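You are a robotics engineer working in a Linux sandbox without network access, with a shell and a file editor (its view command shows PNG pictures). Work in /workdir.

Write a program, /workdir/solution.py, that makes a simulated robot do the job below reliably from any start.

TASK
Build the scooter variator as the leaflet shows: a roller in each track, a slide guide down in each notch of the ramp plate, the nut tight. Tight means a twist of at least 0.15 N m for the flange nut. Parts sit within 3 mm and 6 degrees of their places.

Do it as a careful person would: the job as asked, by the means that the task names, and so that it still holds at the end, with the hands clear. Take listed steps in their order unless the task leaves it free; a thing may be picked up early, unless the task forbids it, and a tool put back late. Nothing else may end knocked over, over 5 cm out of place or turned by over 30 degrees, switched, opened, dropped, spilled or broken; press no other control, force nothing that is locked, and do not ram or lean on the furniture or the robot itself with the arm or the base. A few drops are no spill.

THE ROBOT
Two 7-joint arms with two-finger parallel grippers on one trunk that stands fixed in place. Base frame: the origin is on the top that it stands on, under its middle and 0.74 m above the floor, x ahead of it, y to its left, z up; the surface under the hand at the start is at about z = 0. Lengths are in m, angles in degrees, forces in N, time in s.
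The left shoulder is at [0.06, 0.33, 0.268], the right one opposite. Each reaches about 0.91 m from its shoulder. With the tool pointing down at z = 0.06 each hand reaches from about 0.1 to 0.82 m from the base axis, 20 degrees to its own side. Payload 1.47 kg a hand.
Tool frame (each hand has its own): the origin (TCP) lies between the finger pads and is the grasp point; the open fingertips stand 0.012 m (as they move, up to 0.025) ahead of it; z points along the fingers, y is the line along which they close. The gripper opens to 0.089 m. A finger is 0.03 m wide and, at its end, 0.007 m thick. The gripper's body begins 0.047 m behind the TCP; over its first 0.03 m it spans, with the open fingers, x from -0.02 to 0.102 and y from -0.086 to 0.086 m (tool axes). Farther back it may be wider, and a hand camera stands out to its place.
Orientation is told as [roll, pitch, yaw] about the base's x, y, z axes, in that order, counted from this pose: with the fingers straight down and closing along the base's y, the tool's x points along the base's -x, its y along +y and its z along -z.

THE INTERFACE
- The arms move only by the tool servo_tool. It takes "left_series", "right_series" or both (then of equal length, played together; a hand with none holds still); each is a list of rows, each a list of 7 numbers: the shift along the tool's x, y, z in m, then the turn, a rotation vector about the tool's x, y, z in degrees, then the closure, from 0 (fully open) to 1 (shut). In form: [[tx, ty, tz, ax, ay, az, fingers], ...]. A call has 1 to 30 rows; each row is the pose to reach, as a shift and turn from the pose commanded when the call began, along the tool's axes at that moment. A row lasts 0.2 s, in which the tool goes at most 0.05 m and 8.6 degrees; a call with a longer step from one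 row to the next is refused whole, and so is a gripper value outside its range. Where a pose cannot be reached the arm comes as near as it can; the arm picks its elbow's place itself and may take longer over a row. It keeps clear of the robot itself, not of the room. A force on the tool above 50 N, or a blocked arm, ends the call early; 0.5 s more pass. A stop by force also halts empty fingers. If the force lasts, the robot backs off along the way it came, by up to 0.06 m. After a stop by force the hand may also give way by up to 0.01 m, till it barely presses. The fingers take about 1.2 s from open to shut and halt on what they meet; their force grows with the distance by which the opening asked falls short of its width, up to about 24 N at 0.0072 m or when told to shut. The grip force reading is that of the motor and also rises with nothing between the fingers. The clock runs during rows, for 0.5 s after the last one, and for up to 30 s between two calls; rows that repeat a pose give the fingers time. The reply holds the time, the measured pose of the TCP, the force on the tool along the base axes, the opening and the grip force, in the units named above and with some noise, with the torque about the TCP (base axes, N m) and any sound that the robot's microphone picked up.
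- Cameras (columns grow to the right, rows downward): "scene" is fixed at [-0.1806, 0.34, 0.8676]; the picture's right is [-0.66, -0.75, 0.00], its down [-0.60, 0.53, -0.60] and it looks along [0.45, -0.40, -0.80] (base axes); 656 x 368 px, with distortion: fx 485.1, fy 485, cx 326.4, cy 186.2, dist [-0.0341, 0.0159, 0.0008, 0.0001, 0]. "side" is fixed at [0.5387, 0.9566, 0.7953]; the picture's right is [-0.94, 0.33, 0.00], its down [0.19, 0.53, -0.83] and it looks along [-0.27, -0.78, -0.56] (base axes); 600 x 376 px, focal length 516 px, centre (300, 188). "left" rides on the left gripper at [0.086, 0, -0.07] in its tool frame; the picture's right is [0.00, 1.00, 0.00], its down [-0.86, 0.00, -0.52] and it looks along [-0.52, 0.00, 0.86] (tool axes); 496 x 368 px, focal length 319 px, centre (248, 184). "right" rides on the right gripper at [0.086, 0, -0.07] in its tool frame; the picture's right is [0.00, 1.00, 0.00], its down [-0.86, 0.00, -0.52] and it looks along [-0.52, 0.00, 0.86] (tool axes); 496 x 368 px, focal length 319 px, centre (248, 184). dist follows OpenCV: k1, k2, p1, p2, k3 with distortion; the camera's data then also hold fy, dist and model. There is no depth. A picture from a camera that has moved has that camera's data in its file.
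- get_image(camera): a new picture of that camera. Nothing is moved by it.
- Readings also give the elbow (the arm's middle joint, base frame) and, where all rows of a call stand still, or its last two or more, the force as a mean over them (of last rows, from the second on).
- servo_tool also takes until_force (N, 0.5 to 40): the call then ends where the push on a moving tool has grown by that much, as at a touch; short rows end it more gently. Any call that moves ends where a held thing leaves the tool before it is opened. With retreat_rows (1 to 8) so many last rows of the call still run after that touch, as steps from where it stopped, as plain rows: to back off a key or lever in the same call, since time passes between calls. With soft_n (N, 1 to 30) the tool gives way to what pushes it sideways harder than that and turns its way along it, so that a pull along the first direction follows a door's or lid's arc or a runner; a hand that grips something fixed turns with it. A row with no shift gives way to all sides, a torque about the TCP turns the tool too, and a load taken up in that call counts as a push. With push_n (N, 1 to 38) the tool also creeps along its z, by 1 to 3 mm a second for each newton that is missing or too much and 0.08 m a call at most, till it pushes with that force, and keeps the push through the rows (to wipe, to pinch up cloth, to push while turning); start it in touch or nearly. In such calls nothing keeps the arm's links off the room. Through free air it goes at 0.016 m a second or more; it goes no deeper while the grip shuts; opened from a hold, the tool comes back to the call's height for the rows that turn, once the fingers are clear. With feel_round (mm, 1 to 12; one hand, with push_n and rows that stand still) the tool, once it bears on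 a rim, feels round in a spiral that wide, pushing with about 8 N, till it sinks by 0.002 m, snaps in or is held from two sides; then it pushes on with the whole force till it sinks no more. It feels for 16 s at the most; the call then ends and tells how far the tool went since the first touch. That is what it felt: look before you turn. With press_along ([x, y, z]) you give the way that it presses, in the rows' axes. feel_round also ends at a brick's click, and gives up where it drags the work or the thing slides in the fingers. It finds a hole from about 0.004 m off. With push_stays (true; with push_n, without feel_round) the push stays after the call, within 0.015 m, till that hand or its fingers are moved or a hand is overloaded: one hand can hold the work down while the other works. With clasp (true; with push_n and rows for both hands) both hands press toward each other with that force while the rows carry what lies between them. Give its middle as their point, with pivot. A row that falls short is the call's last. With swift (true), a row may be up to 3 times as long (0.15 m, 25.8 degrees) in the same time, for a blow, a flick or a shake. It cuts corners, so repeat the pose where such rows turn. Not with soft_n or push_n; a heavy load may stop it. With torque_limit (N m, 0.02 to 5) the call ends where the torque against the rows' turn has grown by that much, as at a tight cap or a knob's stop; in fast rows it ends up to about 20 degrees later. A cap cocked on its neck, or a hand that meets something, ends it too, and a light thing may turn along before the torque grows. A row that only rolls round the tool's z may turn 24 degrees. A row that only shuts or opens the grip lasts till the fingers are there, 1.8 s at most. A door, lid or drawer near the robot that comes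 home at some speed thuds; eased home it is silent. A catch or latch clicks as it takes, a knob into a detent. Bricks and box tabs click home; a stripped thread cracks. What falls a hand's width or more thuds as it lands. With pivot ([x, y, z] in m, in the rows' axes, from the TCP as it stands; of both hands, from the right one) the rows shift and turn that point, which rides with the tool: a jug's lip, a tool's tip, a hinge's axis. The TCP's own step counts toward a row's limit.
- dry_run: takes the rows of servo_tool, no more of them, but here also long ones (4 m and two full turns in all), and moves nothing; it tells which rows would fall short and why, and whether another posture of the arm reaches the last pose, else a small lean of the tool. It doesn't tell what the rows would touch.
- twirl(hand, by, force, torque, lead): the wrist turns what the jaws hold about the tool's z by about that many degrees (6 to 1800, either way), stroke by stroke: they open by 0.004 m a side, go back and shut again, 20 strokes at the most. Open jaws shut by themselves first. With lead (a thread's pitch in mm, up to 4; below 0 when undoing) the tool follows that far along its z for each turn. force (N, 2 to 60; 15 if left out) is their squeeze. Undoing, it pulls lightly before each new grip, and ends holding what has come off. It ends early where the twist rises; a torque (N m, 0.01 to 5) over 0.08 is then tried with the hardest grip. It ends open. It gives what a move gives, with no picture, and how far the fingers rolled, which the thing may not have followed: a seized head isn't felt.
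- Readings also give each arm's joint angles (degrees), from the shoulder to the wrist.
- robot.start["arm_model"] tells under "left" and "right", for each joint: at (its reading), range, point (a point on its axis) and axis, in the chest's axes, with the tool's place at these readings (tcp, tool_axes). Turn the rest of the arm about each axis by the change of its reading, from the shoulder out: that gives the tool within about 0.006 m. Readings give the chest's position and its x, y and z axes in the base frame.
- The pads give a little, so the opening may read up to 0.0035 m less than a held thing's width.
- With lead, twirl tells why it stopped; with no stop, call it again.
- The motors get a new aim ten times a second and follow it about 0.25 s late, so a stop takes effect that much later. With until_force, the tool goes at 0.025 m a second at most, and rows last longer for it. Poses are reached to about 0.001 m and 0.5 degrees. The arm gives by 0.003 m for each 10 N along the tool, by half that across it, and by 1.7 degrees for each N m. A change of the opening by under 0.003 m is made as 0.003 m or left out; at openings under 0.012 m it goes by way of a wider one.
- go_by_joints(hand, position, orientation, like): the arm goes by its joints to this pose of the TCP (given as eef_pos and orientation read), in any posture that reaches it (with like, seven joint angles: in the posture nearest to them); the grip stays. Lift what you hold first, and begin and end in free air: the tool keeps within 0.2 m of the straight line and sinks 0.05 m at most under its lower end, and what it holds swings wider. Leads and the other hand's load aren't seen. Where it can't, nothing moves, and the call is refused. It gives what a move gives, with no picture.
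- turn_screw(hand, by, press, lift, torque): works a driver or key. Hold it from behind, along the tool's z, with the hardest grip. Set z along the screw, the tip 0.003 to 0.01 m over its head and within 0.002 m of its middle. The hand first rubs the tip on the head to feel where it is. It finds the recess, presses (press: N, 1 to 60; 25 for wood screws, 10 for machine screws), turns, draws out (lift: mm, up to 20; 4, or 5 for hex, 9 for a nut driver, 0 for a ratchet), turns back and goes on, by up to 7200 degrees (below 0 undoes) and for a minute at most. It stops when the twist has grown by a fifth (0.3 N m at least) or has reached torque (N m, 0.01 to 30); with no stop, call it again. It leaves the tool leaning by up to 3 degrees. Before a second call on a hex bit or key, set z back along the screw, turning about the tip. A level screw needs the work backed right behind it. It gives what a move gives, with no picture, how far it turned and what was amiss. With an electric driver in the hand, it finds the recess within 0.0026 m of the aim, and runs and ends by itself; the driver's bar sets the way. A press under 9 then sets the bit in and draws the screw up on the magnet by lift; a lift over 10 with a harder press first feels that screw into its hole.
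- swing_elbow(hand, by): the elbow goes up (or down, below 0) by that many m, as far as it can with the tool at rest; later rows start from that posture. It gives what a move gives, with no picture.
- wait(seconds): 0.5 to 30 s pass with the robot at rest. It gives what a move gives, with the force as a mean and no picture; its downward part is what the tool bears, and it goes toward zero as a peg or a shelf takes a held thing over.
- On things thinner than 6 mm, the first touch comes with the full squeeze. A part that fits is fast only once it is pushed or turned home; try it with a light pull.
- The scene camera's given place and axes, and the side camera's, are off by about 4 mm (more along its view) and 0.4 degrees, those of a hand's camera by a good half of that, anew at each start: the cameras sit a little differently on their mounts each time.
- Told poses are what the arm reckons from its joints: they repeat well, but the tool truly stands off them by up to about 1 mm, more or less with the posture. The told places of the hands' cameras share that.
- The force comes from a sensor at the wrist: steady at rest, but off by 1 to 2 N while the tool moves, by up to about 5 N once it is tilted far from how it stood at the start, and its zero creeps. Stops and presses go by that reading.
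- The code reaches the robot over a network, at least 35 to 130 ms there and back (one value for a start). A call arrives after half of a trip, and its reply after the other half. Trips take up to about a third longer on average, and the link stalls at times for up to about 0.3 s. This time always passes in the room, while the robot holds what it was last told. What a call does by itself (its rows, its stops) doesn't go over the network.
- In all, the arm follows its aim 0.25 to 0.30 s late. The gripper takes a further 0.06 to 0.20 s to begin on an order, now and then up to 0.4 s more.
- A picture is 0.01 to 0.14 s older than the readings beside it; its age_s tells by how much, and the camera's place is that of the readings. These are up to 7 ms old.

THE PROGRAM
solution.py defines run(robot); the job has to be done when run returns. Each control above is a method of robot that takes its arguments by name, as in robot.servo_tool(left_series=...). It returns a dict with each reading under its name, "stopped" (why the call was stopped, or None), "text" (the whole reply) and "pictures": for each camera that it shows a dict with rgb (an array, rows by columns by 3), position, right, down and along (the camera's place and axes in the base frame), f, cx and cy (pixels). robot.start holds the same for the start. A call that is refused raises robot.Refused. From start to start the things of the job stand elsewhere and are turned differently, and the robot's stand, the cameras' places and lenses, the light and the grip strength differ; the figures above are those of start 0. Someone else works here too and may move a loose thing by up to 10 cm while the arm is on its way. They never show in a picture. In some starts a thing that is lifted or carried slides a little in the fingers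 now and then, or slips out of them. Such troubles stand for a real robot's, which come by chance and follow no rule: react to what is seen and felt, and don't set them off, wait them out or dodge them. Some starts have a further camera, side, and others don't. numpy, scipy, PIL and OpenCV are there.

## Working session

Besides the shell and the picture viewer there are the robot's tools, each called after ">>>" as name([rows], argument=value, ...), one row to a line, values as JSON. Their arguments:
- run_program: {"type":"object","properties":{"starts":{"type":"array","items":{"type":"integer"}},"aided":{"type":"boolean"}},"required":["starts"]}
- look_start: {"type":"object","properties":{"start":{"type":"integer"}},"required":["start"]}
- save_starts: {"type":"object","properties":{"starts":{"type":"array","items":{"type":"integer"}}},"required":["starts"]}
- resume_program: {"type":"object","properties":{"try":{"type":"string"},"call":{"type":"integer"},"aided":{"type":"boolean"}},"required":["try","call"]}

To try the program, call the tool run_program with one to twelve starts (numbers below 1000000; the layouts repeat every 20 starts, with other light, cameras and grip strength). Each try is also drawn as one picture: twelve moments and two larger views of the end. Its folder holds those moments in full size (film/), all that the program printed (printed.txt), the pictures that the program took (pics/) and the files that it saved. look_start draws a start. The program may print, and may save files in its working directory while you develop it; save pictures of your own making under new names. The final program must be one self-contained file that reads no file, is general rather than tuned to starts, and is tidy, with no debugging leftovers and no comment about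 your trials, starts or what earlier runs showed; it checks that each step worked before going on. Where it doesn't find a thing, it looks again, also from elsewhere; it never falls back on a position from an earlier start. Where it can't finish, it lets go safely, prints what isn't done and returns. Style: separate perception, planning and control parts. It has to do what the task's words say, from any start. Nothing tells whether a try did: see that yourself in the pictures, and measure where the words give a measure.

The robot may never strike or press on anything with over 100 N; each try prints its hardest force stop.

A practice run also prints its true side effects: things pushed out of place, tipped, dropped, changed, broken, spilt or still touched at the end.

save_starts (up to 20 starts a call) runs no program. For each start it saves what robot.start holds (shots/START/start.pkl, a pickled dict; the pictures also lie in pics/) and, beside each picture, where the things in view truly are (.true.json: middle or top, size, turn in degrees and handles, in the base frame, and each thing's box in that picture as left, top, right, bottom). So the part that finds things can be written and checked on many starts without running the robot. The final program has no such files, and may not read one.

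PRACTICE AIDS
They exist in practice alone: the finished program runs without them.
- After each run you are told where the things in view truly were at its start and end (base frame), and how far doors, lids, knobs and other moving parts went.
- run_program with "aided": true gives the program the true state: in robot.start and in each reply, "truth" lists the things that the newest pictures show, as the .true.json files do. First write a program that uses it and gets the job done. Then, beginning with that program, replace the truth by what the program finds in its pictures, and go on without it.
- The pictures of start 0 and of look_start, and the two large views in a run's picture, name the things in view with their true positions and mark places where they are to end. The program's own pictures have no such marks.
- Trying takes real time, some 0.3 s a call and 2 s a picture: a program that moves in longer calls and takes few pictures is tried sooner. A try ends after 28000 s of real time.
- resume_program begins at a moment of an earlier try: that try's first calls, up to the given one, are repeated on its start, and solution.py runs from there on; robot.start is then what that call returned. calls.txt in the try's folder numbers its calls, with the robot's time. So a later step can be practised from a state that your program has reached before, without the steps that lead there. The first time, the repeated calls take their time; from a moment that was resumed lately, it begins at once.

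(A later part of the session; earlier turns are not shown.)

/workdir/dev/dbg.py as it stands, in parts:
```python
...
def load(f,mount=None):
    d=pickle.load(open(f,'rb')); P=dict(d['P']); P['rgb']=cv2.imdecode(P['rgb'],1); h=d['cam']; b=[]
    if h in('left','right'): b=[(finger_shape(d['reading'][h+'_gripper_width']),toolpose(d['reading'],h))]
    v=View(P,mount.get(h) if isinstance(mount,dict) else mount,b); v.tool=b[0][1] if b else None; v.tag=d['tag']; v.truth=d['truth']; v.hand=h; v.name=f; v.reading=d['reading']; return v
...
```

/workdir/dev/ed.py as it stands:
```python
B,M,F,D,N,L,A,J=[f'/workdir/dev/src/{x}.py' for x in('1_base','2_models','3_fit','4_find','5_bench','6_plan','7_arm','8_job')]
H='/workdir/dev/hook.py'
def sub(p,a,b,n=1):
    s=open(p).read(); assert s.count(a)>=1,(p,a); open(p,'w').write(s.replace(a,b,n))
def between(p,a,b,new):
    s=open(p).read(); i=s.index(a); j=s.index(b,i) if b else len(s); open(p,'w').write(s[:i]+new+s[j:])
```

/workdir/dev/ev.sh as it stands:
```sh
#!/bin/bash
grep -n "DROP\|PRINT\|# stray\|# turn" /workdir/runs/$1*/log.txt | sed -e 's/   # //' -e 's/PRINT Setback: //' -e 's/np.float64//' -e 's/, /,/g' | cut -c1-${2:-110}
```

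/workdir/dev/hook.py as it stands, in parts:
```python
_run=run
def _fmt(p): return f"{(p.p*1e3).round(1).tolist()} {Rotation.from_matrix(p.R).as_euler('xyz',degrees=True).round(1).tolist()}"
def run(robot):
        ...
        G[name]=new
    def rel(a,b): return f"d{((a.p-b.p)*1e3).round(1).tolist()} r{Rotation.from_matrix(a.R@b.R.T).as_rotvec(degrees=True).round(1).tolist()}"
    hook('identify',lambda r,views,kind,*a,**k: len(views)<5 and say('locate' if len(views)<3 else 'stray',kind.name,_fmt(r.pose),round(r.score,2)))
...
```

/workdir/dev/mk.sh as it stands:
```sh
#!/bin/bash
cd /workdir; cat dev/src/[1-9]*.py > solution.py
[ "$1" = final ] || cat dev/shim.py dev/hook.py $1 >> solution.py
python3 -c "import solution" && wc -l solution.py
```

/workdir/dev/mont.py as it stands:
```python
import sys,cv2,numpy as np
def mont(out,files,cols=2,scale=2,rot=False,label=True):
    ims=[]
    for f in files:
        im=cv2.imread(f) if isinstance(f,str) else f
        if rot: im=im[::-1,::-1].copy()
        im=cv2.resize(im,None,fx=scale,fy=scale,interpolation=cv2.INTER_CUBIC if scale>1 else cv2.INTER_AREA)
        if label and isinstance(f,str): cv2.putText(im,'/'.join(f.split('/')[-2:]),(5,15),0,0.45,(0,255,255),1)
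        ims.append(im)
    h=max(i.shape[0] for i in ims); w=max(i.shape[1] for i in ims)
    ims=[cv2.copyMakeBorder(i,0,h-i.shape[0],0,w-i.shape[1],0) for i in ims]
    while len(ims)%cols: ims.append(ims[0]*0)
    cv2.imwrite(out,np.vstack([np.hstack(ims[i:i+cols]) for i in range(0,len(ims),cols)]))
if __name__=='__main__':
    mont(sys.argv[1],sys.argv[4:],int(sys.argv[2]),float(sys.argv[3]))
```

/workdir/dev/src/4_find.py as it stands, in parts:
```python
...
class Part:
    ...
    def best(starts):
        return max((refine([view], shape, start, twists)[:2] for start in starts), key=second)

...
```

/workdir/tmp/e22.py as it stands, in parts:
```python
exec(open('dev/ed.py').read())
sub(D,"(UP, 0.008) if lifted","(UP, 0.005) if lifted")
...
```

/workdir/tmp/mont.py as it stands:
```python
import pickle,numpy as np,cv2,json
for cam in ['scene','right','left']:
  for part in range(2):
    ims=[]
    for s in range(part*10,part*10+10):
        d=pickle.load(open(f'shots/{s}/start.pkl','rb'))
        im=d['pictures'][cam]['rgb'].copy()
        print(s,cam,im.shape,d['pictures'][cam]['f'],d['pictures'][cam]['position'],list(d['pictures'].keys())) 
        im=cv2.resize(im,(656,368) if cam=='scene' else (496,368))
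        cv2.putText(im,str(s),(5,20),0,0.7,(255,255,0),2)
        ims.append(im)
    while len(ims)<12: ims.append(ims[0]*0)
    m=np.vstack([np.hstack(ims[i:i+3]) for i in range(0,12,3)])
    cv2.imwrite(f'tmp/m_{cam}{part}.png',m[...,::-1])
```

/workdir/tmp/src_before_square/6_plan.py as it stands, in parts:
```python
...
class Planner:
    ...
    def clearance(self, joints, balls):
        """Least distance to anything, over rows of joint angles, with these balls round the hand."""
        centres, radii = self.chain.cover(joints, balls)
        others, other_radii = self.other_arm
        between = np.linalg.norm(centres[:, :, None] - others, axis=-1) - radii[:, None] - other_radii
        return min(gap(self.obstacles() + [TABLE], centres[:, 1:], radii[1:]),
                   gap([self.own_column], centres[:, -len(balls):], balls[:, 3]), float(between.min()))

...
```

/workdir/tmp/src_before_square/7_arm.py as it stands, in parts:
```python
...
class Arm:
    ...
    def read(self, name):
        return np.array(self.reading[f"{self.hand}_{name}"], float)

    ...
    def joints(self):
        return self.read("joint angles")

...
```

>>> run_program(starts=[21,22,23,24,25,26], aided=true)

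```text
start 21: the program ran to its end; ended at 669 s after 358 calls; force stops 0; side effects: none; picture: runs/033_start21/film.png
truly, at the start (base frame, m): steel sleeve middle [0.447, -0.207, 0.021], turned 37.0 degrees; roller weight middle [0.369, 0.221, 0.016], turned -24.0 degrees; roller weight middle [0.351, 0.181, 0.016], turned -24.0 degrees; roller weight middle [0.333, 0.141, 0.016], turned -24.0 degrees; roller weight middle [0.421, 0.198, 0.016], turned 156.0 degrees; roller weight middle [0.404, 0.158, 0.016], turned 156.0 degrees; roller weight middle [0.386, 0.118, 0.016], turned 156.0 degrees; ramp plate middle [0.156, -0.213, 0.007], turned 98.0 degrees; slide guide middle [0.165, -0.006, 0.009], turned 159.0 degrees; slide guide middle [0.244, -0.064, 0.009], turned 30.0 degrees; slide guide middle [0.21, 0.08, 0.009], turned 149.0 degrees; flange nut middle [0.458, -0.04, 0.006], turned -50.0 degrees; leaflet middle [0.596, -0.14, 0.133], turned -90.0 degrees; roller board middle [0.377, 0.169, 0.004], turned -114.0 degrees
truly, at the end (base frame, m): steel sleeve middle [0.355, -0.06, 0.029], turned 43.0 degrees; roller weight middle [0.355, -0.032, 0.04], turned -90.0 degrees; roller weight middle [0.331, -0.046, 0.04], turned -29.0 degrees; roller weight middle [0.331, -0.074, 0.04], turned 30.0 degrees; roller weight middle [0.379, -0.074, 0.04], turned -31.0 degrees; roller weight middle [0.379, -0.046, 0.04], turned -150.0 degrees; roller weight middle [0.355, -0.087, 0.04], turned 90.0 degrees; ramp plate middle [0.355, -0.06, 0.057], turned 180.0 degrees; slide guide middle [0.313, -0.06, 0.053], turned 180.0 degrees; slide guide middle [0.376, -0.024, 0.053], turned 60.0 degrees; slide guide middle [0.376, -0.096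, 0.053], turned -59.0 degrees; flange nut middle [0.355, -0.06, 0.07], turned 77.0 degrees; roller board middle [0.377, 0.169, 0.004], turned -114.0 degrees; leaflet middle [0.596, -0.14, 0.133], turned -90.0 degrees
The variator is built and its nut is tight.

start 22: the program ran to its end; ended at 686 s after 366 calls; force stops 0; side effects: none; picture: runs/033_start22/film.png
truly, at the start (base frame, m): steel sleeve middle [0.263, -0.267, 0.021], turned 122.0 degrees; roller weight middle [0.29, 0.147, 0.016], turned 13.0 degrees; roller weight middle [0.3, 0.104, 0.016], turned 13.0 degrees; roller weight middle [0.31, 0.061, 0.016], turned 13.0 degrees; roller weight middle [0.345, 0.16, 0.016], turned -167.0 degrees; roller weight middle [0.356, 0.118, 0.016], turned -167.0 degrees; roller weight middle [0.366, 0.075, 0.016], turned -167.0 degrees; ramp plate middle [0.386, -0.311, 0.007], turned 150.0 degrees; slide guide middle [0.421, -0.099, 0.009], turned 69.0 degrees; slide guide middle [0.15, -0.147, 0.009], turned 17.0 degrees; slide guide middle [0.212, -0.002, 0.009], turned 85.0 degrees; flange nut middle [0.416, -0.158, 0.006], turned -32.0 degrees; leaflet middle [0.571, -0.115, 0.133], turned -90.0 degrees; roller board middle [0.328, 0.111, 0.004], turned -77.0 degrees
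truly, at the end (base frame, m): steel sleeve middle [0.305, -0.109, 0.029], turned 125.0 degrees; roller weight middle [0.329, -0.096, 0.04], turned 30.0 degrees; roller weight middle [0.329, -0.124, 0.04], turned 150.0 degrees; ramp plate middle [0.305, -0.11, 0.057], turned 179.0 degrees; slide guide middle [0.263, -0.11, 0.053], turned -180.0 degrees; slide guide middle [0.326, -0.074, 0.053], turned 60.0 degrees; slide guide middle [0.326, -0.146, 0.053], turned -61.0 degrees; flange nut middle [0.305, -0.11, 0.07], turned -167.0 degrees; leaflet middle [0.573, 0.57, 0.133], turned -90.0 degrees; roller board middle [0.328, 0.111, 0.004], turned -77.0 degrees; leaflet middle [0.571, -0.115, 0.133], turned -90.0 degrees
The variator is built and its nut is tight.

start 23: the program ran to its end; ended at 1086 s after 565 calls; force stops 0; side effects: none; picture: runs/033_start23/film.png
truly, at the start (base frame, m): steel sleeve middle [0.152, -0.155, 0.021], turned 11.0 degrees; roller weight middle [0.244, 0.23, 0.016], turned -34.0 degrees; roller weight middle [0.219, 0.194, 0.016], turned -34.0 degrees; roller weight middle [0.195, 0.157, 0.016], turned -34.0 degrees; roller weight middle [0.292, 0.198, 0.016], turned 146.0 degrees; roller weight middle [0.267, 0.162, 0.016], turned 146.0 degrees; roller weight middle [0.242, 0.125, 0.016], turned 146.0 degrees; ramp plate middle [0.346, -0.206, 0.007], turned 19.0 degrees; slide guide middle [0.167, -0.018, 0.009], turned -5.0 degrees; slide guide middle [0.457, -0.004, 0.009], turned -46.0 degrees; slide guide middle [0.267, 0.031, 0.009], turned 114.0 degrees; flange nut middle [0.218, -0.006, 0.006], turned 101.0 degrees; leaflet middle [0.608, -0.107, 0.133], turned -96.0 degrees; roller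 board middle [0.243, 0.178, 0.004], turned -124.0 degrees; new brake pad middle [0.395, 0.556, 0.031], turned -90.0 degrees
truly, at the end (base frame, m): steel sleeve middle [0.355, -0.01, 0.029], turned -5.0 degrees; roller weight middle [0.379, 0.004, 0.04], turned 30.0 degrees; roller weight middle [0.355, -0.037, 0.04], turned -89.0 degrees; roller weight middle [0.331, 0.004, 0.04], turned 150.0 degrees; roller weight middle [0.355, 0.018, 0.04], turned 90.0 degrees; roller weight middle [0.379, -0.023, 0.04], turned -29.0 degrees; roller weight middle [0.331, -0.024, 0.04], turned -149.0 degrees; ramp plate middle [0.355, -0.01, 0.057], turned 60.0 degrees; slide guide middle [0.376, -0.046, 0.053], turned -60.0 degrees; slide guide middle [0.314, -0.01, 0.053], turned 180.0 degrees; slide guide middle [0.376, 0.026, 0.053], turned 60.0 degrees; flange nut middle [0.355, -0.01, 0.07], turned 9.0 degrees; new brake pad middle [0.395, 0.556, 0.031], turned -90.0 degrees; roller board middle [0.243, 0.178, 0.004], turned -124.0 degrees; pad pin middle [0.275, 0.596, 0.016], turned -88.0 degrees; pad stand middle [0.395, 0.58, 0.01], turned -90.0 degrees
Setback: stopped (right hand): the held thing left the tool; the commanded pose is now the measured one.
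Setback: the sleeve slipped out of the fingers.
Setback: the ramp plate slipped out of the fingers.
solution.py:1779: UserWarning: Gimbal lock detected. Setting third angle to zero since it is not possible to uniquely determine all angles.
  try: fn(r,*a,**k)
The variator is built and its nut is tight.

start 24: the program ran to its end; ended at 710 s after 388 calls; force stops 0; side effects: none; picture: runs/033_start24/film.png
truly, at the start (base frame, m): steel sleeve middle [0.394, -0.19, 0.021], turned -148.0 degrees; roller weight middle [0.281, 0.17, 0.016], turned -4.0 degrees; roller weight middle [0.278, 0.126, 0.016], turned -4.0 degrees; roller weight middle [0.275, 0.083, 0.016], turned -4.0 degrees; roller weight middle [0.339, 0.166, 0.016], turned 176.0 degrees; roller weight middle [0.336, 0.122, 0.016], turned 176.0 degrees; roller weight middle [0.332, 0.079, 0.016], turned 176.0 degrees; ramp plate middle [0.193, -0.283, 0.007], turned -77.0 degrees; slide guide middle [0.22, 0.005, 0.009], turned 177.0 degrees; slide guide middle [0.176, 0.239, 0.009], turned 0.0 degrees; slide guide middle [0.32, -0.007, 0.009], turned -131.0 degrees; flange nut middle [0.365, -0.1, 0.006], turned 16.0 degrees; leaflet middle [0.526, -0.098, 0.133], turned -90.0 degrees; roller board middle [0.307, 0.124, 0.004], turned -94.0 degrees
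truly, at the end (base frame, m): steel sleeve middle [0.255, -0.11, 0.029], turned -123.0 degrees; roller weight middle [0.279, -0.123, 0.04], turned -30.0 degrees; roller weight middle [0.279, -0.096, 0.04], turned 30.0 degrees; roller weight middle [0.255, -0.082, 0.04], turned -90.0 degrees; roller weight middle [0.231, -0.096, 0.04], turned -30.0 degrees; roller weight middle [0.255, -0.138, 0.04], turned 91.0 degrees; roller weight middle [0.231, -0.124, 0.04], turned -149.0 degrees; ramp plate middle [0.255, -0.109, 0.057], turned -60.0 degrees; slide guide middle [0.276, -0.146, 0.053], turned -60.0 degrees; slide guide middle [0.214, -0.11, 0.053], turned 180.0 degrees; slide guide middle [0.276, -0.074, 0.053], turned 60.0 degrees; flange nut middle [0.255, -0.11, 0.07], turned 78.0 degrees; new brake pad middle [0.295, 0.456, 0.031], turned -90.0 degrees; new brake pad middle [0.295, 0.504, 0.031], turned 90.0 degrees; pad stand middle [0.295, 0.48, 0.01], turned -90.0 degrees; leaflet middle [0.523, 0.57, 0.133], turned -90.0 degrees
The variator is built and its nut is tight.

start 25: the program ran to its end; ended at 690 s after 375 calls; force stops 0; side effects: none; picture: runs/033_start25/film.png
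truly, at the start (base frame, m): steel sleeve middle [0.385, -0.2, 0.021], turned 53.0 degrees; roller weight middle [0.182, 0.182, 0.016], turned -13.0 degrees; roller weight middle [0.172, 0.139, 0.016], turned -13.0 degrees; roller weight middle [0.162, 0.096, 0.016], turned -13.0 degrees; roller weight middle [0.238, 0.169, 0.016], turned 167.0 degrees; roller weight middle [0.228, 0.126, 0.016], turned 167.0 degrees; roller weight middle [0.218, 0.083, 0.016], turned 167.0 degrees; ramp plate middle [0.254, -0.226, 0.007], turned 113.0 degrees; slide guide middle [0.501, 0.062, 0.009], turned 45.0 degrees; slide guide middle [0.402, 0.107, 0.009], turned 148.0 degrees; slide guide middle [0.493, 0.25, 0.009], turned 158.0 degrees; flange nut middle [0.157, -0.054, 0.006], turned 164.0 degrees; leaflet middle [0.624, -0.01, 0.133], turned -90.0 degrees; roller board middle [0.2, 0.132, 0.004], turned -103.0 degrees; new brake pad middle [0.395, 0.556, 0.031], turned -90.0 degrees
truly, at the end (base frame, m): roller weight middle [0.379, 0.003, 0.04], turned -150.0 degrees; roller weight middle [0.331, 0.004, 0.04], turned -32.0 degrees; roller weight middle [0.331, -0.024, 0.04], turned 30.0 degrees; roller weight middle [0.379, -0.024, 0.04], turned 149.0 degrees; roller weight middle [0.355, 0.018, 0.04], turned -90.0 degrees; roller weight middle [0.355, -0.037, 0.04], turned -89.0 degrees; ramp plate middle [0.356, -0.01, 0.057], turned 180.0 degrees; slide guide middle [0.376, 0.026, 0.053], turned 60.0 degrees; slide guide middle [0.313, -0.01, 0.053], turned -180.0 degrees; slide guide middle [0.376, -0.046, 0.053], turned -60.0 degrees; flange nut middle [0.355, -0.01, 0.07], turned -128.0 degrees; new brake pad middle [0.395, 0.556, 0.031], turned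 -90.0 degrees; pad pin middle [0.275, 0.596, 0.016], turned -88.0 degrees; pad stand middle [0.395, 0.58, 0.01], turned -90.0 degrees; new brake pad middle [0.395, 0.604, 0.031], turned 90.0 degrees; pin rest middle [0.275, 0.594, 0.007], turned -90.0 degrees
The variator is built and its nut is tight.

start 26: the program ran to its end; ended at 763 s after 400 calls; force stops 0; side effects: none; picture: runs/033_start26/film.png
truly, at the start (base frame, m): steel sleeve middle [0.129, -0.1, 0.021], turned 58.0 degrees; roller weight middle [0.38, 0.272, 0.016], turned 10.0 degrees; roller weight middle [0.388, 0.229, 0.016], turned 10.0 degrees; roller weight middle [0.395, 0.185, 0.016], turned 10.0 degrees; roller weight middle [0.437, 0.282, 0.016], turned -170.0 degrees; roller weight middle [0.444, 0.238, 0.016], turned -170.0 degrees; roller weight middle [0.451, 0.195, 0.016], turned -170.0 degrees; ramp plate middle [0.319, -0.213, 0.007], turned -164.0 degrees; slide guide middle [0.378, 0.124, 0.009], turned -118.0 degrees; slide guide middle [0.269, 0.325, 0.009], turned 130.0 degrees; slide guide middle [0.158, 0.068, 0.009], turned -126.0 degrees; flange nut middle [0.27, -0.085, 0.006], turned -78.0 degrees; new brake pad middle [0.395, 0.606, 0.031], turned -90.0 degrees; leaflet middle [0.601, 0.0, 0.133], turned -88.0 degrees; pad stand middle [0.395, 0.63, 0.01], turned -90.0 degrees; new brake pad middle [0.395, 0.654, 0.031], turned 90.0 degrees
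truly, at the end (base frame, m): steel sleeve middle [0.355, 0.04, 0.029], turned 84.0 degrees; roller weight middle [0.378, 0.054, 0.04], turned 30.0 degrees; roller weight middle [0.356, 0.068, 0.04], turned -90.0 degrees; roller weight middle [0.331, 0.053, 0.04], turned -30.0 degrees; roller weight middle [0.355, 0.012, 0.04], turned 90.0 degrees; roller weight middle [0.379, 0.026, 0.04], turned 148.0 degrees; roller weight middle [0.331, 0.027, 0.04], turned -150.0 degrees; ramp plate middle [0.355, 0.04, 0.057], turned 180.0 degrees; slide guide middle [0.313, 0.04, 0.053], turned 180.0 degrees; slide guide middle [0.376, 0.076, 0.053], turned 59.0 degrees; slide guide middle [0.376, 0.004, 0.053], turned -61.0 degrees; flange nut middle [0.355, 0.04, 0.07], turned 139.0 degrees; roller board middle [0.416, 0.234, 0.004], turned -80.0 degrees
Setback: the flange nut isn't where it was seen.
The variator is built and its nut is tight.
```

```bash
cd /workdir && python3 dev/rep.py 033 | cut -c1-330; cat > dev/last.py <<'EOF'
# truth of the parts in the pulley at the last picture before the plate is fetched, and in the last picture
import sys,glob,pickle,re,numpy as np
for d in sorted(sum((glob.glob(f'/workdir/runs/{a}*') for a in sys.argv[1:]),[])):
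    fs=sorted(glob.glob(d+'/v*.pkl')); best={}
    for f in fs:
        D=pickle.load(open(f,'rb'))
        if not D['tag'].startswith(('look_into','square')) or not D['truth']: continue
        c=np.array(D['reading'][D['cam']+'_eef_pos'][:2])
        for name in ('steel sleeve','roller weight'):
            T=[t for t in D['truth'] if t['name']==name and np.linalg.norm(np.array(t['centre'][:2])-c)<0.055]
            if len(T)>=len(best.get(name,(0,[]))[1]): best[name]=(f[-7:-4],[(round(np.linalg.norm(np.array(t['centre'][:2])-c)*1e3),round(t['centre'][2]*1e3)) for t in T])
    print(d[14:],len(fs),best)
EOF
python3 dev/last.py 033
```

```text
033_start21 cal 0.38 0.57 0.54 | loc sle0.48 rol0.48 pla0.64 gui0.59 nut0.57 | held sle1:0.40/0.1 rol6:0.44/1.9 pla1:0.58/0.4 gui3:0.43/0.8 nut1:0.60/0.5 | seat sle0.19/0.8 rol0.42/0.9 pla0.42/0.7 gui0.44/0.5 nut0.67/0.3 | flips 1 F 4
033_start22 cal 0.42 0.6 0.53 | loc sle0.45 rol0.53 pla0.58 gui0.56 nut0.68 | held sle1:0.47/0.1 rol6:0.52/0.6 pla1:0.64/0.5 gui3:0.42/1.0 nut1:0.62/0.3 | seat sle0.19/1.1 rol0.47/1.3 pla0.44/0.5 gui0.39/0.6 nut0.52/0.2 | flips 2 F 3
033_start23 cal 0.54 0.58 0.61 | loc sle0.43 rol0.56 pla0.76 gui0.60 nut0.57 | held sle1:0.53/0.4 rol6:0.48/1.3 pla1:0.77/0.5 gui3:0.33/0.7 nut1:0.67/0.1 | seat sle0.11/0.7 rol0.43/0.8 pla0.13/2.0 gui0.61/0.8 nut0.61/0.3 | flips 3 F 8
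     72:stopped (right hand): the held thing left the tool; the commanded pose 188:the sleeve slipped out of the fingers. 571:the ramp plate slipped out of the fingers.
033_start24 cal 0.39 0.6 0.58 | loc sle0.55 rol0.53 pla0.74 gui0.61 nut0.66 | held sle1:0.57/0.1 rol6:0.42/1.7 pla1:0.71/0.2 gui3:0.50/0.4 nut1:0.72/0.5 | seat sle0.20/0.7 rol0.44/0.8 pla0.53/0.7 gui0.54/0.6 nut0.58/0.4 | flips 3 F 7
033_start25 cal 0.53 0.55 0.59 | loc sle0.54 rol0.49 pla0.67 gui0.58 nut0.57 | held sle1:0.51/0.1 rol6:0.41/1.4 pla1:0.65/0.3 gui3:0.33/0.5 nut1:0.64/0.2 | seat sle0.17/0.9 rol0.37/0.9 pla0.45/0.8 gui0.47/0.7 nut0.56/0.1 | flips 2 F 2
033_start26 cal 0.51 0.59 0.61 | loc sle0.66 rol0.55 pla0.79 gui0.64 nut0.22 | held sle1:0.64/0.5 rol6:0.42/0.5 pla1:0.82/0.2 gui3:0.50/0.7 nut1:0.77/0.6 | seat sle0.19/1.0 rol0.42/1.4 pla0.55/0.6 gui0.59/0.7 nut0.06/2.6 | flips 2 F 4
     553:the flange nut isn't where it was seen.
033_start21 91 {'steel sleeve': ('091', [(1, 29)]), 'roller weight': ('091', [(29, 40), (28, 40), (27, 40), (28, 40), (28, 40), (27, 40)])}
033_start22 91 {'steel sleeve': ('091', [(1, 29)]), 'roller weight': ('091', [(28, 40), (27, 40), (27, 40), (27, 40), (28, 40), (28, 40)])}
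033_start23 151 {'steel sleeve': ('151', [(1, 29)]), 'roller weight': ('151', [(28, 40), (28, 40), (27, 40), (27, 40), (28, 40), (28, 40)])}
033_start24 91 {'steel sleeve': ('091', [(1, 29)]), 'roller weight': ('091', [(27, 40), (27, 40), (27, 40), (28, 40), (29, 40), (28, 40)])}
033_start25 91 {'steel sleeve': ('091', [(0, 29)]), 'roller weight': ('091', [(27, 40), (28, 40), (28, 40), (28, 40), (28, 40), (27, 40)])}
033_start26 103 {'steel sleeve': ('103', [(0, 29)]), 'roller weight': ('103', [(27, 40), (28, 40), (27, 40), (28, 40), (28, 40), (27, 40)])}
```

```bash
cd /workdir && for r in 033_start23 033_start26; do echo == $r; dev/ev.sh $r | cut -c1-150; done
```

```text
== 033_start23
72:stopped (right hand): the held thing left the tool; the commanded pose is now the measured one.
108:turn ('right','[469.9,-0.6,33.6] [180.0,0.0,-47.6]',(0.024),0.006,0)
142:turn ('left','[414.2,137.4,31.2] [180.0,33.4,-47.0]',(0.024),0.006,88)
188:the sleeve slipped out of the fingers.
571:the ramp plate slipped out of the fingers.
697:turn ('right','[470.7,-73.3,31.5] [-180.0,29.6,-161.0]',(0.0161),0.006,78)
865:PRINT The variator is built and its nut is tight.
== 033_start26
553:the flange nut isn't where it was seen.
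634:PRINT The variator is built and its nut is tight.
```

```bash
cd /workdir && cat > tmp/u7.py <<'EOF'
exec(open('dev/dbg.py').read())
best=[]
for d in sorted(glob.glob('runs/03[123]*')):
    for f in sorted(glob.glob(d+'/v*.pkl'))[:20]:
        D=pickle.load(open(f,'rb'))
        if not D['tag'].startswith('look_over'): continue
        rgb=cv2.imdecode(D['P']['rgb'],1)
        g=rgb.astype(float); white=((g.max(2)-g.min(2)<25)&(g.mean(2)>110)).mean()
        best.append((white,f))
best.sort(reverse=True)
ims=[cv2.resize(cv2.imdecode(pickle.load(open(f,'rb'))['P']['rgb'],1)[...,::-1],None,fx=1.5,fy=1.5,interpolation=cv2.INTER_CUBIC) for _,f in best[:2]]
print(best[:2]); mont('tmp/a.png',ims,2,1)
EOF
python3 tmp/u7.py; ls tmp/*.png | head -30
```

```text
[(np.float64(0.29581214936886396), 'runs/033_start24/v005.pkl'), (np.float64(0.2693997633239832), 'runs/033_start24/v002.pkl')]
tmp/a.png
tmp/a2.png
tmp/b.png
tmp/b15.png
tmp/b17.png
tmp/c.png
tmp/m_left0.png
tmp/m_left1.png
tmp/m_right0.png
tmp/m_right1.png
tmp/m_scene0.png
tmp/m_scene1.png
tmp/td_scene.png
tmp/td_side.png
```

View /workdir/tmp/a.png

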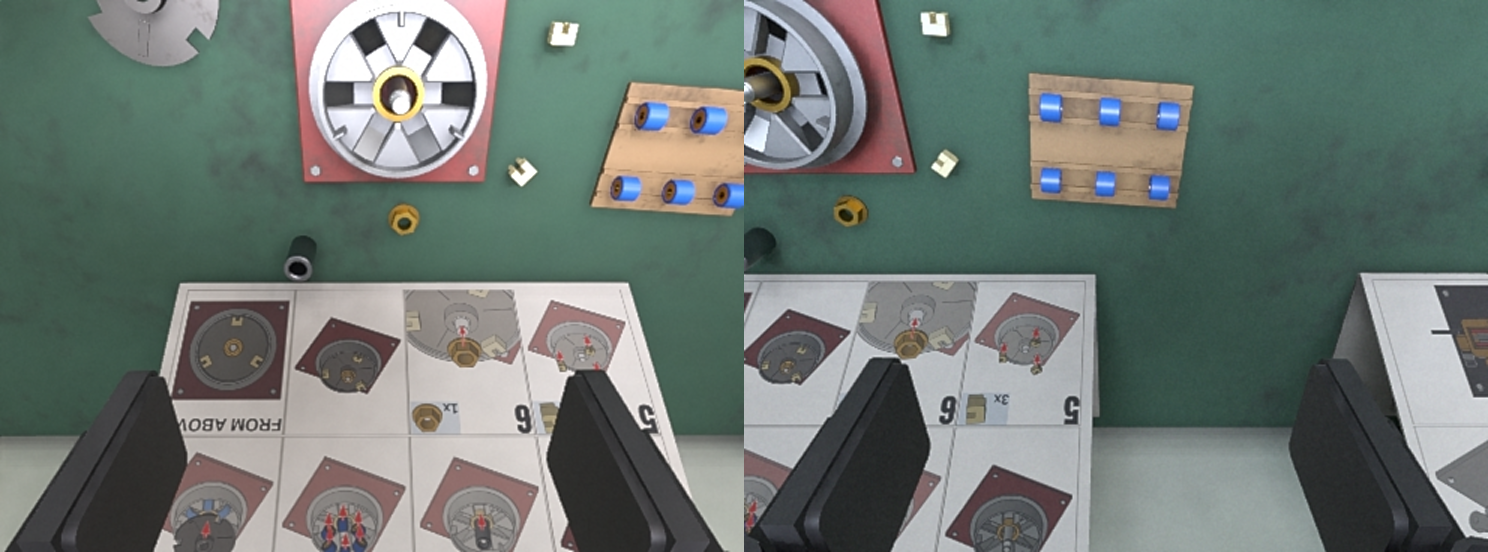

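```bash
cd /workdir && dev/mk.sh final && awk 'length>120{print FILENAME": "FNR": "length}' dev/src/*.py; python3 -m pyflakes solution.py 2>&1 | head; python3 - <<'EOF'
import ast,re,collections
src=open('/workdir/solution.py').read(); t=ast.parse(src)
defs=[n.name for n in ast.walk(t) if isinstance(n,(ast.FunctionDef,ast.ClassDef))]
for n in t.body:
    if isinstance(n,ast.Assign):
        for x in ast.walk(n.targets[0]):
            if isinstance(x,ast.Name): defs.append(x.id)
for d in defs:
    if len(re.findall(r'\b'+d+r'\b',src))<2 and not d.startswith('__'): print('unused',d)
# unused args / locals
for f in ast.walk(t):
    if isinstance(f,ast.FunctionDef):
        loads={x.id for x in ast.walk(f) if isinstance(x,ast.Name) and isinstance(x.ctx,ast.Load)}
        stores={x.id for x in ast.walk(f) if isinstance(x,ast.Name) and isinstance(x.ctx,ast.Store)}|{a.arg for a in f.args.args}
        u=[s for s in stores-loads if s not in('_','self')]
        if u: print(f.name,u)
print(sorted(set(re.findall(r'colours\["(\w+)"\]|share\("(\w+)"|colour="(\w+)"',src))))
EOF
grep -n "dist\b\|\"pictures\"" solution.py
```

```text
1747 solution.py
dev/src/6_plan.py: 111: 121
python3.13: No module named pyflakes
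[('', '', 'blue'), ('', '', 'brass'), ('', '', 'cream'), ('', '', 'dark'), ('', '', 'grey'), ('', 'red', ''), ('', 'table', ''), ('', 'wood', ''), ('glare', '', ''), ('warm', '', '')]
335:        if picture.get("dist") is not None:
339:            self.rgb = cv2.undistort(self.rgb, lens, np.array(picture["dist"], float), None, plain)
1270:        self.eye = self.pose.inward(np.array(robot.start["pictures"][hand]["position"]))
1295:        picture = self.robot.get_image(camera=self.hand)["pictures"][self.hand]
```

```bash
cd /workdir && python3 - <<'EOF'
import pickle,glob,collections
c=collections.Counter()
for f in sorted(glob.glob('shots/*/start.pkl')):
    s=pickle.load(open(f,'rb'))
    for k,p in s['pictures'].items(): c[k,p.get('dist') is not None,p.get('model'),p['rgb'].shape]+=1
print(len(glob.glob('shots/*/start.pkl')))
for k,v in sorted(c.items(),key=str): print(k,v)
print([round(pickle.load(open(f,'rb'))['pictures']['left']['f']) for f in sorted(glob.glob('shots/*/start.pkl'))])
EOF
sed -n 108,113p dev/src/6_plan.py
```

```text
20
('left', False, None, (368, 496, 3)) 20
('right', False, None, (368, 496, 3)) 20
('scene', True, 'radial', (368, 656, 3)) 20
('side', False, None, (376, 600, 3)) 20
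[319, 319, 319, 319, 319, 319, 319, 319, 319, 319, 319, 319, 319, 319, 319, 319, 319, 319, 319, 319]
            joints += [self.chain.solve(pose, wrist) for pose in poses[1:] if joints[0] is not None]
            if all(q is not None for q in joints) and np.ptp([q[6] for q in joints]) < 90:
                joints = np.array(joints)
                between = np.vstack([np.linspace(a, b, 5) for a, b in zip(joints, np.vstack([joints[1:], joints[-1:]]))])
                best = max(best, (self.clearance(between, balls), joints), key=first)
                if wrist == 0:
```

```bash
cd /workdir && cat > tmp/e23.py <<'EOF'
exec(open('dev/ed.py').read())
sub(L,"""                between = np.vstack([np.linspace(a, b, 5) for a, b in zip(joints, np.vstack([joints[1:], joints[-1:]]))])
                best = max(best, (self.clearance(between, balls), joints), key=first)
""","""                between = np.vstack([joints] + [np.linspace(a, b, 5)[1:-1] for a, b in zip(joints, joints[1:])])
                best = max(best, (self.clearance(between, balls), joints), key=first)
""")
sub(H,"as_euler('xyz',degrees=True).round(1).tolist()}\"","as_rotvec(degrees=True).round(1).tolist()}\"")
EOF
python3 tmp/e23.py && dev/mk.sh && rm -rf runs/02[0-7]_* && df -h /workdir | tail -1
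```

```text
1808 solution.py
/dev/vda        252G  3.3G   78G   4% /
```

>>> run_program(starts=[27,28,29,30,31,32,33,34], aided=true)

```text
start 27: the program ran to its end; ended at 720 s after 392 calls; force stops 0; side effects: none; picture: runs/034_start27/film.png
truly, at the start (base frame, m): steel sleeve middle [0.32, -0.102, 0.021], turned 63.0 degrees; roller weight middle [0.198, 0.219, 0.016], turned 27.0 degrees; roller weight middle [0.218, 0.18, 0.016], turned 27.0 degrees; roller weight middle [0.238, 0.141, 0.016], turned 27.0 degrees; roller weight middle [0.249, 0.245, 0.016], turned -153.0 degrees; roller weight middle [0.269, 0.206, 0.016], turned -153.0 degrees; roller weight middle [0.289, 0.167, 0.016], turned -153.0 degrees; ramp plate middle [0.388, -0.255, 0.007], turned -58.0 degrees; slide guide middle [0.347, 0.383, 0.009], turned 15.0 degrees; slide guide middle [0.483, 0.119, 0.009], turned 158.0 degrees; slide guide middle [0.473, -0.044, 0.009], turned -165.0 degrees; flange nut middle [0.135, -0.033, 0.006], turned -34.0 degrees; leaflet middle [0.619, -0.063, 0.133], turned -93.0 degrees; roller board middle [0.244, 0.193, 0.004], turned -63.0 degrees; new brake pad middle [0.395, 0.556, 0.031], turned -90.0 degrees
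truly, at the end (base frame, m): steel sleeve middle [0.355, -0.01, 0.029], turned 71.0 degrees; roller weight middle [0.379, 0.004, 0.04], turned 29.0 degrees; roller weight middle [0.356, -0.038, 0.04], turned -90.0 degrees; roller weight middle [0.331, 0.003, 0.04], turned 149.0 degrees; roller weight middle [0.355, 0.018, 0.04], turned -90.0 degrees; roller weight middle [0.331, -0.024, 0.04], turned -150.0 degrees; roller weight middle [0.379, -0.023, 0.04], turned -30.0 degrees; ramp plate middle [0.354, -0.01, 0.057], turned -60.0 degrees; slide guide middle [0.376, -0.046, 0.053], turned -60.0 degrees; slide guide middle [0.376, 0.026, 0.053], turned 60.0 degrees; slide guide middle [0.313, -0.01, 0.053], turned 180.0 degrees; flange nut middle [0.355, -0.01, 0.07], turned -106.0 degrees; new brake pad middle [0.395, 0.556, 0.031], turned -90.0 degrees; roller board middle [0.244, 0.193, 0.004], turned -63.0 degrees; pad stand middle [0.395, 0.58, 0.01], turned -90.0 degrees
The variator is built and its nut is tight.

start 28: the program ran to its end; ended at 712 s after 354 calls; force stops 0; side effects: none; picture: runs/034_start28/film.png
truly, at the start (base frame, m): steel sleeve middle [0.202, 0.006, 0.021], turned -79.0 degrees; roller weight middle [0.296, 0.105, 0.016], turned 11.0 degrees; roller weight middle [0.305, 0.062, 0.016], turned 11.0 degrees; roller weight middle [0.313, 0.019, 0.016], turned 11.0 degrees; roller weight middle [0.352, 0.116, 0.016], turned -169.0 degrees; roller weight middle [0.361, 0.073, 0.016], turned -169.0 degrees; roller weight middle [0.37, 0.03, 0.016], turned -169.0 degrees; ramp plate middle [0.238, -0.262, 0.007], turned -121.0 degrees; slide guide middle [0.186, 0.109, 0.009], turned 145.0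 degrees; slide guide middle [0.477, -0.078, 0.009], turned 96.0 degrees; slide guide middle [0.445, 0.082, 0.009], turned -130.0 degrees; flange nut middle [0.24, -0.066, 0.006], turned -52.0 degrees; roller board middle [0.333, 0.068, 0.004], turned -79.0 degrees; leaflet middle [0.627, -0.098, 0.133], turned -89.0 degrees; new brake pad middle [0.395, 0.456, 0.031], turned -90.0 degrees; pad stand middle [0.395, 0.48, 0.01], turned -90.0 degrees
truly, at the end (base frame, m): steel sleeve middle [0.355, -0.11, 0.029], turned -50.0 degrees; roller weight middle [0.355, -0.137, 0.04], turned -90.0 degrees; roller weight middle [0.331, -0.123, 0.04], turned 30.0 degrees; roller weight middle [0.379, -0.123, 0.04], turned -30.0 degrees; roller weight middle [0.355, -0.082, 0.04], turned -90.0 degrees; roller weight middle [0.331, -0.096, 0.04], turned 150.0 degrees; roller weight middle [0.379, -0.097, 0.04], turned -150.0 degrees; ramp plate middle [0.355, -0.111, 0.057], turned 60.0 degrees; slide guide middle [0.376, -0.146, 0.053], turned -60.0 degrees; slide guide middle [0.376, -0.074, 0.053], turned 59.0 degrees; slide guide middle [0.313, -0.11, 0.053], turned 180.0 degrees; flange nut middle [0.355, -0.11, 0.07], turned -45.0 degrees; new brake pad middle [0.395, 0.456, 0.031], turned -90.0 degrees; pad pin middle [0.275, 0.496, 0.016], turned -88.0 degrees; new brake pad middle [0.395, 0.504, 0.031], turned 90.0 degrees; pad stand middle [0.395, 0.48, 0.01], turned -90.0 degrees
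The variator is built and its nut is tight.

start 29: the program ran to its end; ended at 958 s after 443 calls; force stops 0; side effects: none; picture: runs/034_start29/film.png
truly, at the start (base frame, m): steel sleeve middle [0.233, 0.063, 0.021], turned -5.0 degrees; roller weight middle [0.35, 0.103, 0.016], turned -9.0 degrees; roller weight middle [0.343, 0.06, 0.016], turned -9.0 degrees; roller weight middle [0.336, 0.016, 0.016], turned -9.0 degrees; roller weight middle [0.407, 0.094, 0.016], turned 171.0 degrees; roller weight middle [0.399, 0.05, 0.016], turned 171.0 degrees; roller weight middle [0.392, 0.007, 0.016], turned 171.0 degrees; ramp plate middle [0.247, -0.275, 0.007], turned -158.0 degrees; slide guide middle [0.483, -0.021, 0.009], turned -76.0 degrees; slide guide middle [0.214, -0.02, 0.009], turned -119.0 degrees; slide guide middle [0.456, 0.084, 0.009], turned -45.0 degrees; flange nut middle [0.486, -0.15, 0.006], turned -16.0 degrees; leaflet middle [0.627, -0.132, 0.133], turned -90.0 degrees; roller board middle [0.371, 0.055, 0.004], turned -99.0 degrees; new brake pad middle [0.395, 0.456, 0.031], turned -90.0 degrees; pad stand middle [0.395, 0.48, 0.01], turned -90.0 degrees
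truly, at the end (base frame, m): steel sleeve middle [0.355, -0.11, 0.029], turned -40.0 degrees; roller weight middle [0.355, -0.137, 0.04], turned -90.0 degrees; roller weight middle [0.355, -0.082, 0.04], turned -90.0 degrees; roller weight middle [0.331, -0.123, 0.04], turned 30.0 degrees; roller weight middle [0.331, -0.096, 0.04], turned -30.0 degrees; roller weight middle [0.379, -0.124, 0.04], turned -30.0 degrees; roller weight middle [0.379, -0.096, 0.04], turned -150.0 degrees; ramp plate middle [0.355, -0.11, 0.057], turned -60.0 degrees; slide guide middle [0.376, -0.146, 0.053], turned -61.0 degrees; slide guide middle [0.376, -0.074, 0.053], turned 60.0 degrees; slide guide middle [0.313, -0.11, 0.053], turned -180.0 degrees; flange nut middle [0.355, -0.11, 0.07], turned 10.0 degrees; pad stand middle [0.395, 0.48, 0.01], turned -90.0 degrees; leaflet middle [0.627, 0.57, 0.133], turned -89.0 degrees; leaflet middle [0.627, -0.132, 0.133], turned -90.0 degrees; roller board middle [0.371, 0.055, 0.004], turned -99.0 degrees
Setback: the slide guide isn't where it was seen.
Setback: the slide guide isn't where it was seen.
The variator is built and its nut is tight.

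start 30: the program ran to its end; ended at 673 s after 342 calls; force stops 0; side effects: none; picture: runs/034_start30/film.png
truly, at the start (base frame, m): steel sleeve middle [0.155, -0.057, 0.021], turned 48.0 degrees; roller weight middle [0.288, 0.15, 0.016], turned 30.0 degrees; roller weight middle [0.311, 0.112, 0.016], turned 30.0 degrees; roller weight middle [0.333, 0.074, 0.016], turned 30.0 degrees; roller weight middle [0.338, 0.179, 0.016], turned -150.0 degrees; roller weight middle [0.36, 0.141, 0.016], turned -150.0 degrees; roller weight middle [0.382, 0.103, 0.016], turned -150.0 degrees; ramp plate middle [0.39, -0.336, 0.007], turned -74.0 degrees; slide guide middle [0.497, -0.149, 0.009], turned -68.0 degrees; slide guide middle [0.496, -0.046, 0.009], turned 175.0 degrees; slide guide middle [0.369, 0.002, 0.009], turned -104.0 degrees; flange nut middle [0.286, -0.257, 0.006], turned 16.0 degrees; roller board middle [0.335, 0.127, 0.004], turned -60.0 degrees; leaflet middle [0.628, -0.081, 0.133], turned -90.0 degrees
truly, at the end (base frame, m): steel sleeve middle [0.355, -0.11, 0.029], turned 36.0 degrees; roller weight middle [0.331, -0.124, 0.04], turned -150.0 degrees; roller weight middle [0.355, -0.083, 0.04], turned 91.0 degrees; roller weight middle [0.378, -0.124, 0.04], turned -30.0 degrees; roller weight middle [0.331, -0.096, 0.04], turned 150.0 degrees; roller weight middle [0.355, -0.137, 0.04], turned -90.0 degrees; roller weight middle [0.379, -0.096, 0.04], turned -150.0 degrees; ramp plate middle [0.355, -0.11, 0.057], turned -61.0 degrees; slide guide middle [0.376, -0.146, 0.053], turned -60.0 degrees; slide guide middle [0.313, -0.11, 0.053], turned 180.0 degrees; slide guide middle [0.376, -0.074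, 0.053], turned 60.0 degrees; flange nut middle [0.355, -0.11, 0.07], turned 77.0 degrees; new brake pad middle [0.395, 0.456, 0.031], turned -90.0 degrees; pad pin middle [0.275, 0.496, 0.016], turned -88.0 degrees; new brake pad middle [0.395, 0.504, 0.031], turned 90.0 degrees; pad stand middle [0.395, 0.48, 0.01], turned -90.0 degrees
The variator is built and its nut is tight.

start 31: the program ran to its end; ended at 875 s after 462 calls; force stops 0; side effects: none; picture: runs/034_start31/film.png
truly, at the start (base frame, m): steel sleeve middle [0.467, -0.15, 0.021], turned -88.0 degrees; roller weight middle [0.312, 0.201, 0.016], turned 18.0 degrees; roller weight middle [0.326, 0.159, 0.016], turned 18.0 degrees; roller weight middle [0.339, 0.117, 0.016], turned 18.0 degrees; roller weight middle [0.367, 0.218, 0.016], turned -162.0 degrees; roller weight middle [0.38, 0.176, 0.016], turned -162.0 degrees; roller weight middle [0.394, 0.134, 0.016], turned -162.0 degrees; ramp plate middle [0.344, -0.287, 0.007], turned 97.0 degrees; slide guide middle [0.485, 0.182, 0.009], turned -129.0 degrees; slide guide middle [0.188, 0.081, 0.009], turned 88.0 degrees; slide guide middle [0.26, 0.253, 0.009], turned 105.0 degrees; flange nut middle [0.222, -0.085, 0.006], turned 138.0 degrees; roller board middle [0.353, 0.167, 0.004], turned -72.0 degrees; leaflet middle [0.624, -0.01, 0.133], turned -90.0 degrees
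truly, at the end (base frame, m): steel sleeve middle [0.355, -0.01, 0.029], turned 37.0 degrees; roller weight middle [0.355, -0.038, 0.04], turned 90.0 degrees; roller weight middle [0.379, -0.024, 0.04], turned -30.0 degrees; roller weight middle [0.379, 0.004, 0.04], turned -150.0 degrees; roller weight middle [0.355, 0.017, 0.04], turned 90.0 degrees; roller weight middle [0.331, -0.023, 0.04], turned -151.0 degrees; roller weight middle [0.331, 0.004, 0.04], turned 149.0 degrees; ramp plate middle [0.356, -0.01, 0.057], turned 179.0 degrees; slide guide middle [0.376, -0.046, 0.053], turned -60.0 degrees; slide guide middle [0.376, 0.026, 0.053], turned 60.0 degrees; slide guide middle [0.313, -0.01, 0.053], turned 180.0 degrees; new brake pad middle [0.395, 0.556, 0.031], turned -90.0 degrees; roller board middle [0.353, 0.167, 0.004], turned -72.0 degrees
Setback: the roller slipped out of the fingers.
Setback: stopped (left hand): the held thing left the tool; the commanded pose is now the measured one.
Setback: stopped (right hand): the held thing left the tool; the commanded pose is now the measured one.
Setback: stopped (right hand): the held thing left the tool; the commanded pose is now the measured one.
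The variator is built and its nut is tight.

start 32: the program ran to its end; ended at 731 s after 384 calls; force stops 0; side effects: none; picture: runs/034_start32/film.png
truly, at the start (base frame, m): steel sleeve middle [0.408, -0.286, 0.021], turned -77.0 degrees; roller weight middle [0.284, 0.243, 0.016], turned 10.0 degrees; roller weight middle [0.291, 0.2, 0.016], turned 10.0 degrees; roller weight middle [0.299, 0.156, 0.016], turned 10.0 degrees; roller weight middle [0.34, 0.253, 0.016], turned -170.0 degrees; roller weight middle [0.348, 0.209, 0.016], turned -170.0 degrees; roller weight middle [0.355, 0.166, 0.016], turned -170.0 degrees; ramp plate middle [0.208, -0.209, 0.007], turned 10.0 degrees; slide guide middle [0.237, -0.07, 0.009], turned 174.0 degrees; slide guide middle [0.361, 0.101, 0.009], turned 78.0 degrees; slide guide middle [0.469, 0.347, 0.009], turned -110.0 degrees; flange nut middle [0.312, -0.273, 0.006], turned 72.0 degrees; leaflet middle [0.551, 0.045, 0.133], turned -76.0 degrees; roller board middle [0.32, 0.204, 0.004], turned -80.0 degrees
truly, at the end (base frame, m): steel sleeve middle [0.355, -0.01, 0.029], turned -81.0 degrees; roller weight middle [0.379, 0.004, 0.04], turned 29.0 degrees; roller weight middle [0.331, -0.023, 0.04], turned 30.0 degrees; roller weight middle [0.331, 0.004, 0.04], turned -30.0 degrees; roller weight middle [0.355, -0.037, 0.04], turned 91.0 degrees; roller weight middle [0.378, -0.024, 0.04], turned -30.0 degrees; roller weight middle [0.355, 0.017, 0.04], turned 90.0 degrees; ramp plate middle [0.355, -0.011, 0.057], turned 60.0 degrees; slide guide middle [0.376, -0.046, 0.053], turned -60.0 degrees; slide guide middle [0.376, 0.026, 0.053], turned 60.0 degrees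; slide guide middle [0.313, -0.01, 0.053], turned 180.0 degrees; flange nut middle [0.355, -0.01, 0.07], turned -43.0 degrees; roller board middle [0.319, 0.204, 0.004], turned -80.0 degrees; new brake pad middle [0.395, 0.556, 0.031], turned -90.0 degrees; pad pin middle [0.275, 0.596, 0.016], turned -88.0 degrees; pad stand middle [0.395, 0.58, 0.01], turned -90.0 degrees
Setback: the flange nut isn't where it was seen.
The variator is built and its nut is tight.

start 33: the program ran to its end; ended at 718 s after 402 calls; force stops 0; side effects: none; picture: runs/034_start33/film.png
truly, at the start (base frame, m): steel sleeve middle [0.381, 0.208, 0.021], turned -67.0 degrees; roller weight middle [0.245, 0.334, 0.016], turned -6.0 degrees; roller weight middle [0.241, 0.29, 0.016], turned -6.0 degrees; roller weight middle [0.236, 0.247, 0.016], turned -6.0 degrees; roller weight middle [0.302, 0.328, 0.016], turned 174.0 degrees; roller weight middle [0.298, 0.285, 0.016], turned 174.0 degrees; roller weight middle [0.293, 0.241, 0.016], turned 174.0 degrees; ramp plate middle [0.167, -0.001, 0.007], turned 32.0 degrees; slide guide middle [0.561, 0.368, 0.009], turned 132.0 degrees; slide guide middle [0.198, 0.128, 0.009], turned 21.0 degrees; slide guide middle [0.341, 0.381, 0.009], turned 25.0 degrees; flange nut middle [0.345, -0.177, 0.006], turned 30.0 degrees; leaflet middle [0.569, 0.055, 0.133], turned -87.0 degrees; new brake pad middle [0.345, 0.656, 0.031], turned -90.0 degrees; pad stand middle [0.345, 0.68, 0.01], turned -90.0 degrees; new brake pad middle [0.345, 0.704, 0.031], turned 90.0 degrees
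truly, at the end (base frame, m): steel sleeve middle [0.305, 0.09, 0.029], turned -99.0 degrees; roller weight middle [0.305, 0.062, 0.04], turned 90.0 degrees; roller weight middle [0.329, 0.104, 0.04], turned 32.0 degrees; roller weight middle [0.281, 0.076, 0.04], turned 30.0 degrees; roller weight middle [0.305, 0.117, 0.04], turned 90.0 degrees; roller weight middle [0.329, 0.076, 0.04], turned 150.0 degrees; roller weight middle [0.281, 0.104, 0.04], turned 150.0 degrees; ramp plate middle [0.305, 0.089, 0.057], turned 60.0 degrees; slide guide middle [0.326, 0.054, 0.053], turned -60.0 degrees; slide guide middle [0.326, 0.126, 0.053], turned 60.0 degrees; slide guide middle [0.263, 0.09, 0.053], turned 180.0 degrees; flange nut middle [0.305, 0.09, 0.07], turned 14.0 degrees; roller board middle [0.269, 0.288, 0.004], turned -96.0 degrees; new brake pad middle [0.345, 0.656, 0.031], turned -90.0 degrees; pad stand middle [0.345, 0.68, 0.01], turned -90.0 degrees
The variator is built and its nut is tight.

start 34: the program ran to its end; ended at 692 s after 381 calls; force stops 0; side effects: none; picture: runs/034_start34/film.png
truly, at the start (base frame, m): steel sleeve middle [0.416, 0.149, 0.021], turned 161.0 degrees; roller weight middle [0.24, 0.238, 0.016], turned -2.0 degrees; roller weight middle [0.239, 0.194, 0.016], turned -2.0 degrees; roller weight middle [0.237, 0.15, 0.016], turned -2.0 degrees; roller weight middle [0.297, 0.236, 0.016], turned 178.0 degrees; roller weight middle [0.296, 0.192, 0.016], turned 178.0 degrees; roller weight middle [0.294, 0.148, 0.016], turned 178.0 degrees; ramp plate middle [0.387, -0.217, 0.007], turned 60.0 degrees; slide guide middle [0.472, -0.124, 0.009], turned 30.0 degrees; slide guide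 middle [0.399, 0.323, 0.009], turned -47.0 degrees; slide guide middle [0.481, -0.051, 0.009], turned 175.0 degrees; flange nut middle [0.201, 0.05, 0.006], turned -73.0 degrees; leaflet middle [0.616, -0.029, 0.133], turned -94.0 degrees; new brake pad middle [0.395, 0.556, 0.031], turned -90.0 degrees; pad stand middle [0.395, 0.58, 0.01], turned -90.0 degrees; new brake pad middle [0.395, 0.604, 0.031], turned 90.0 degrees
truly, at the end (base frame, m): steel sleeve middle [0.355, -0.01, 0.029], turned 138.0 degrees; roller weight middle [0.379, 0.003, 0.04], turned -150.0 degrees; roller weight middle [0.355, -0.037, 0.04], turned -91.0 degrees; roller weight middle [0.331, 0.004, 0.04], turned -30.0 degrees; roller weight middle [0.379, -0.024, 0.04], turned -29.0 degrees; roller weight middle [0.331, -0.024, 0.04], turned 30.0 degrees; roller weight middle [0.355, 0.017, 0.04], turned 91.0 degrees; ramp plate middle [0.355, -0.01, 0.057], turned 60.0 degrees; slide guide middle [0.375, -0.046, 0.053], turned -60.0 degrees; slide guide middle [0.376, 0.026, 0.053], turned 60.0 degrees; slide guide middle [0.313, -0.01, 0.053], turned 180.0 degrees; flange nut middle [0.355, -0.01, 0.07], turned -147.0 degrees; new brake pad middle [0.395, 0.556, 0.031], turned -90.0 degrees; roller board middle [0.267, 0.193, 0.004], turned -92.0 degrees; pad pin middle [0.275, 0.596, 0.016], turned -88.0 degrees; pad stand middle [0.395, 0.58, 0.01], turned -90.0 degrees
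The variator is built and its nut is tight.
```

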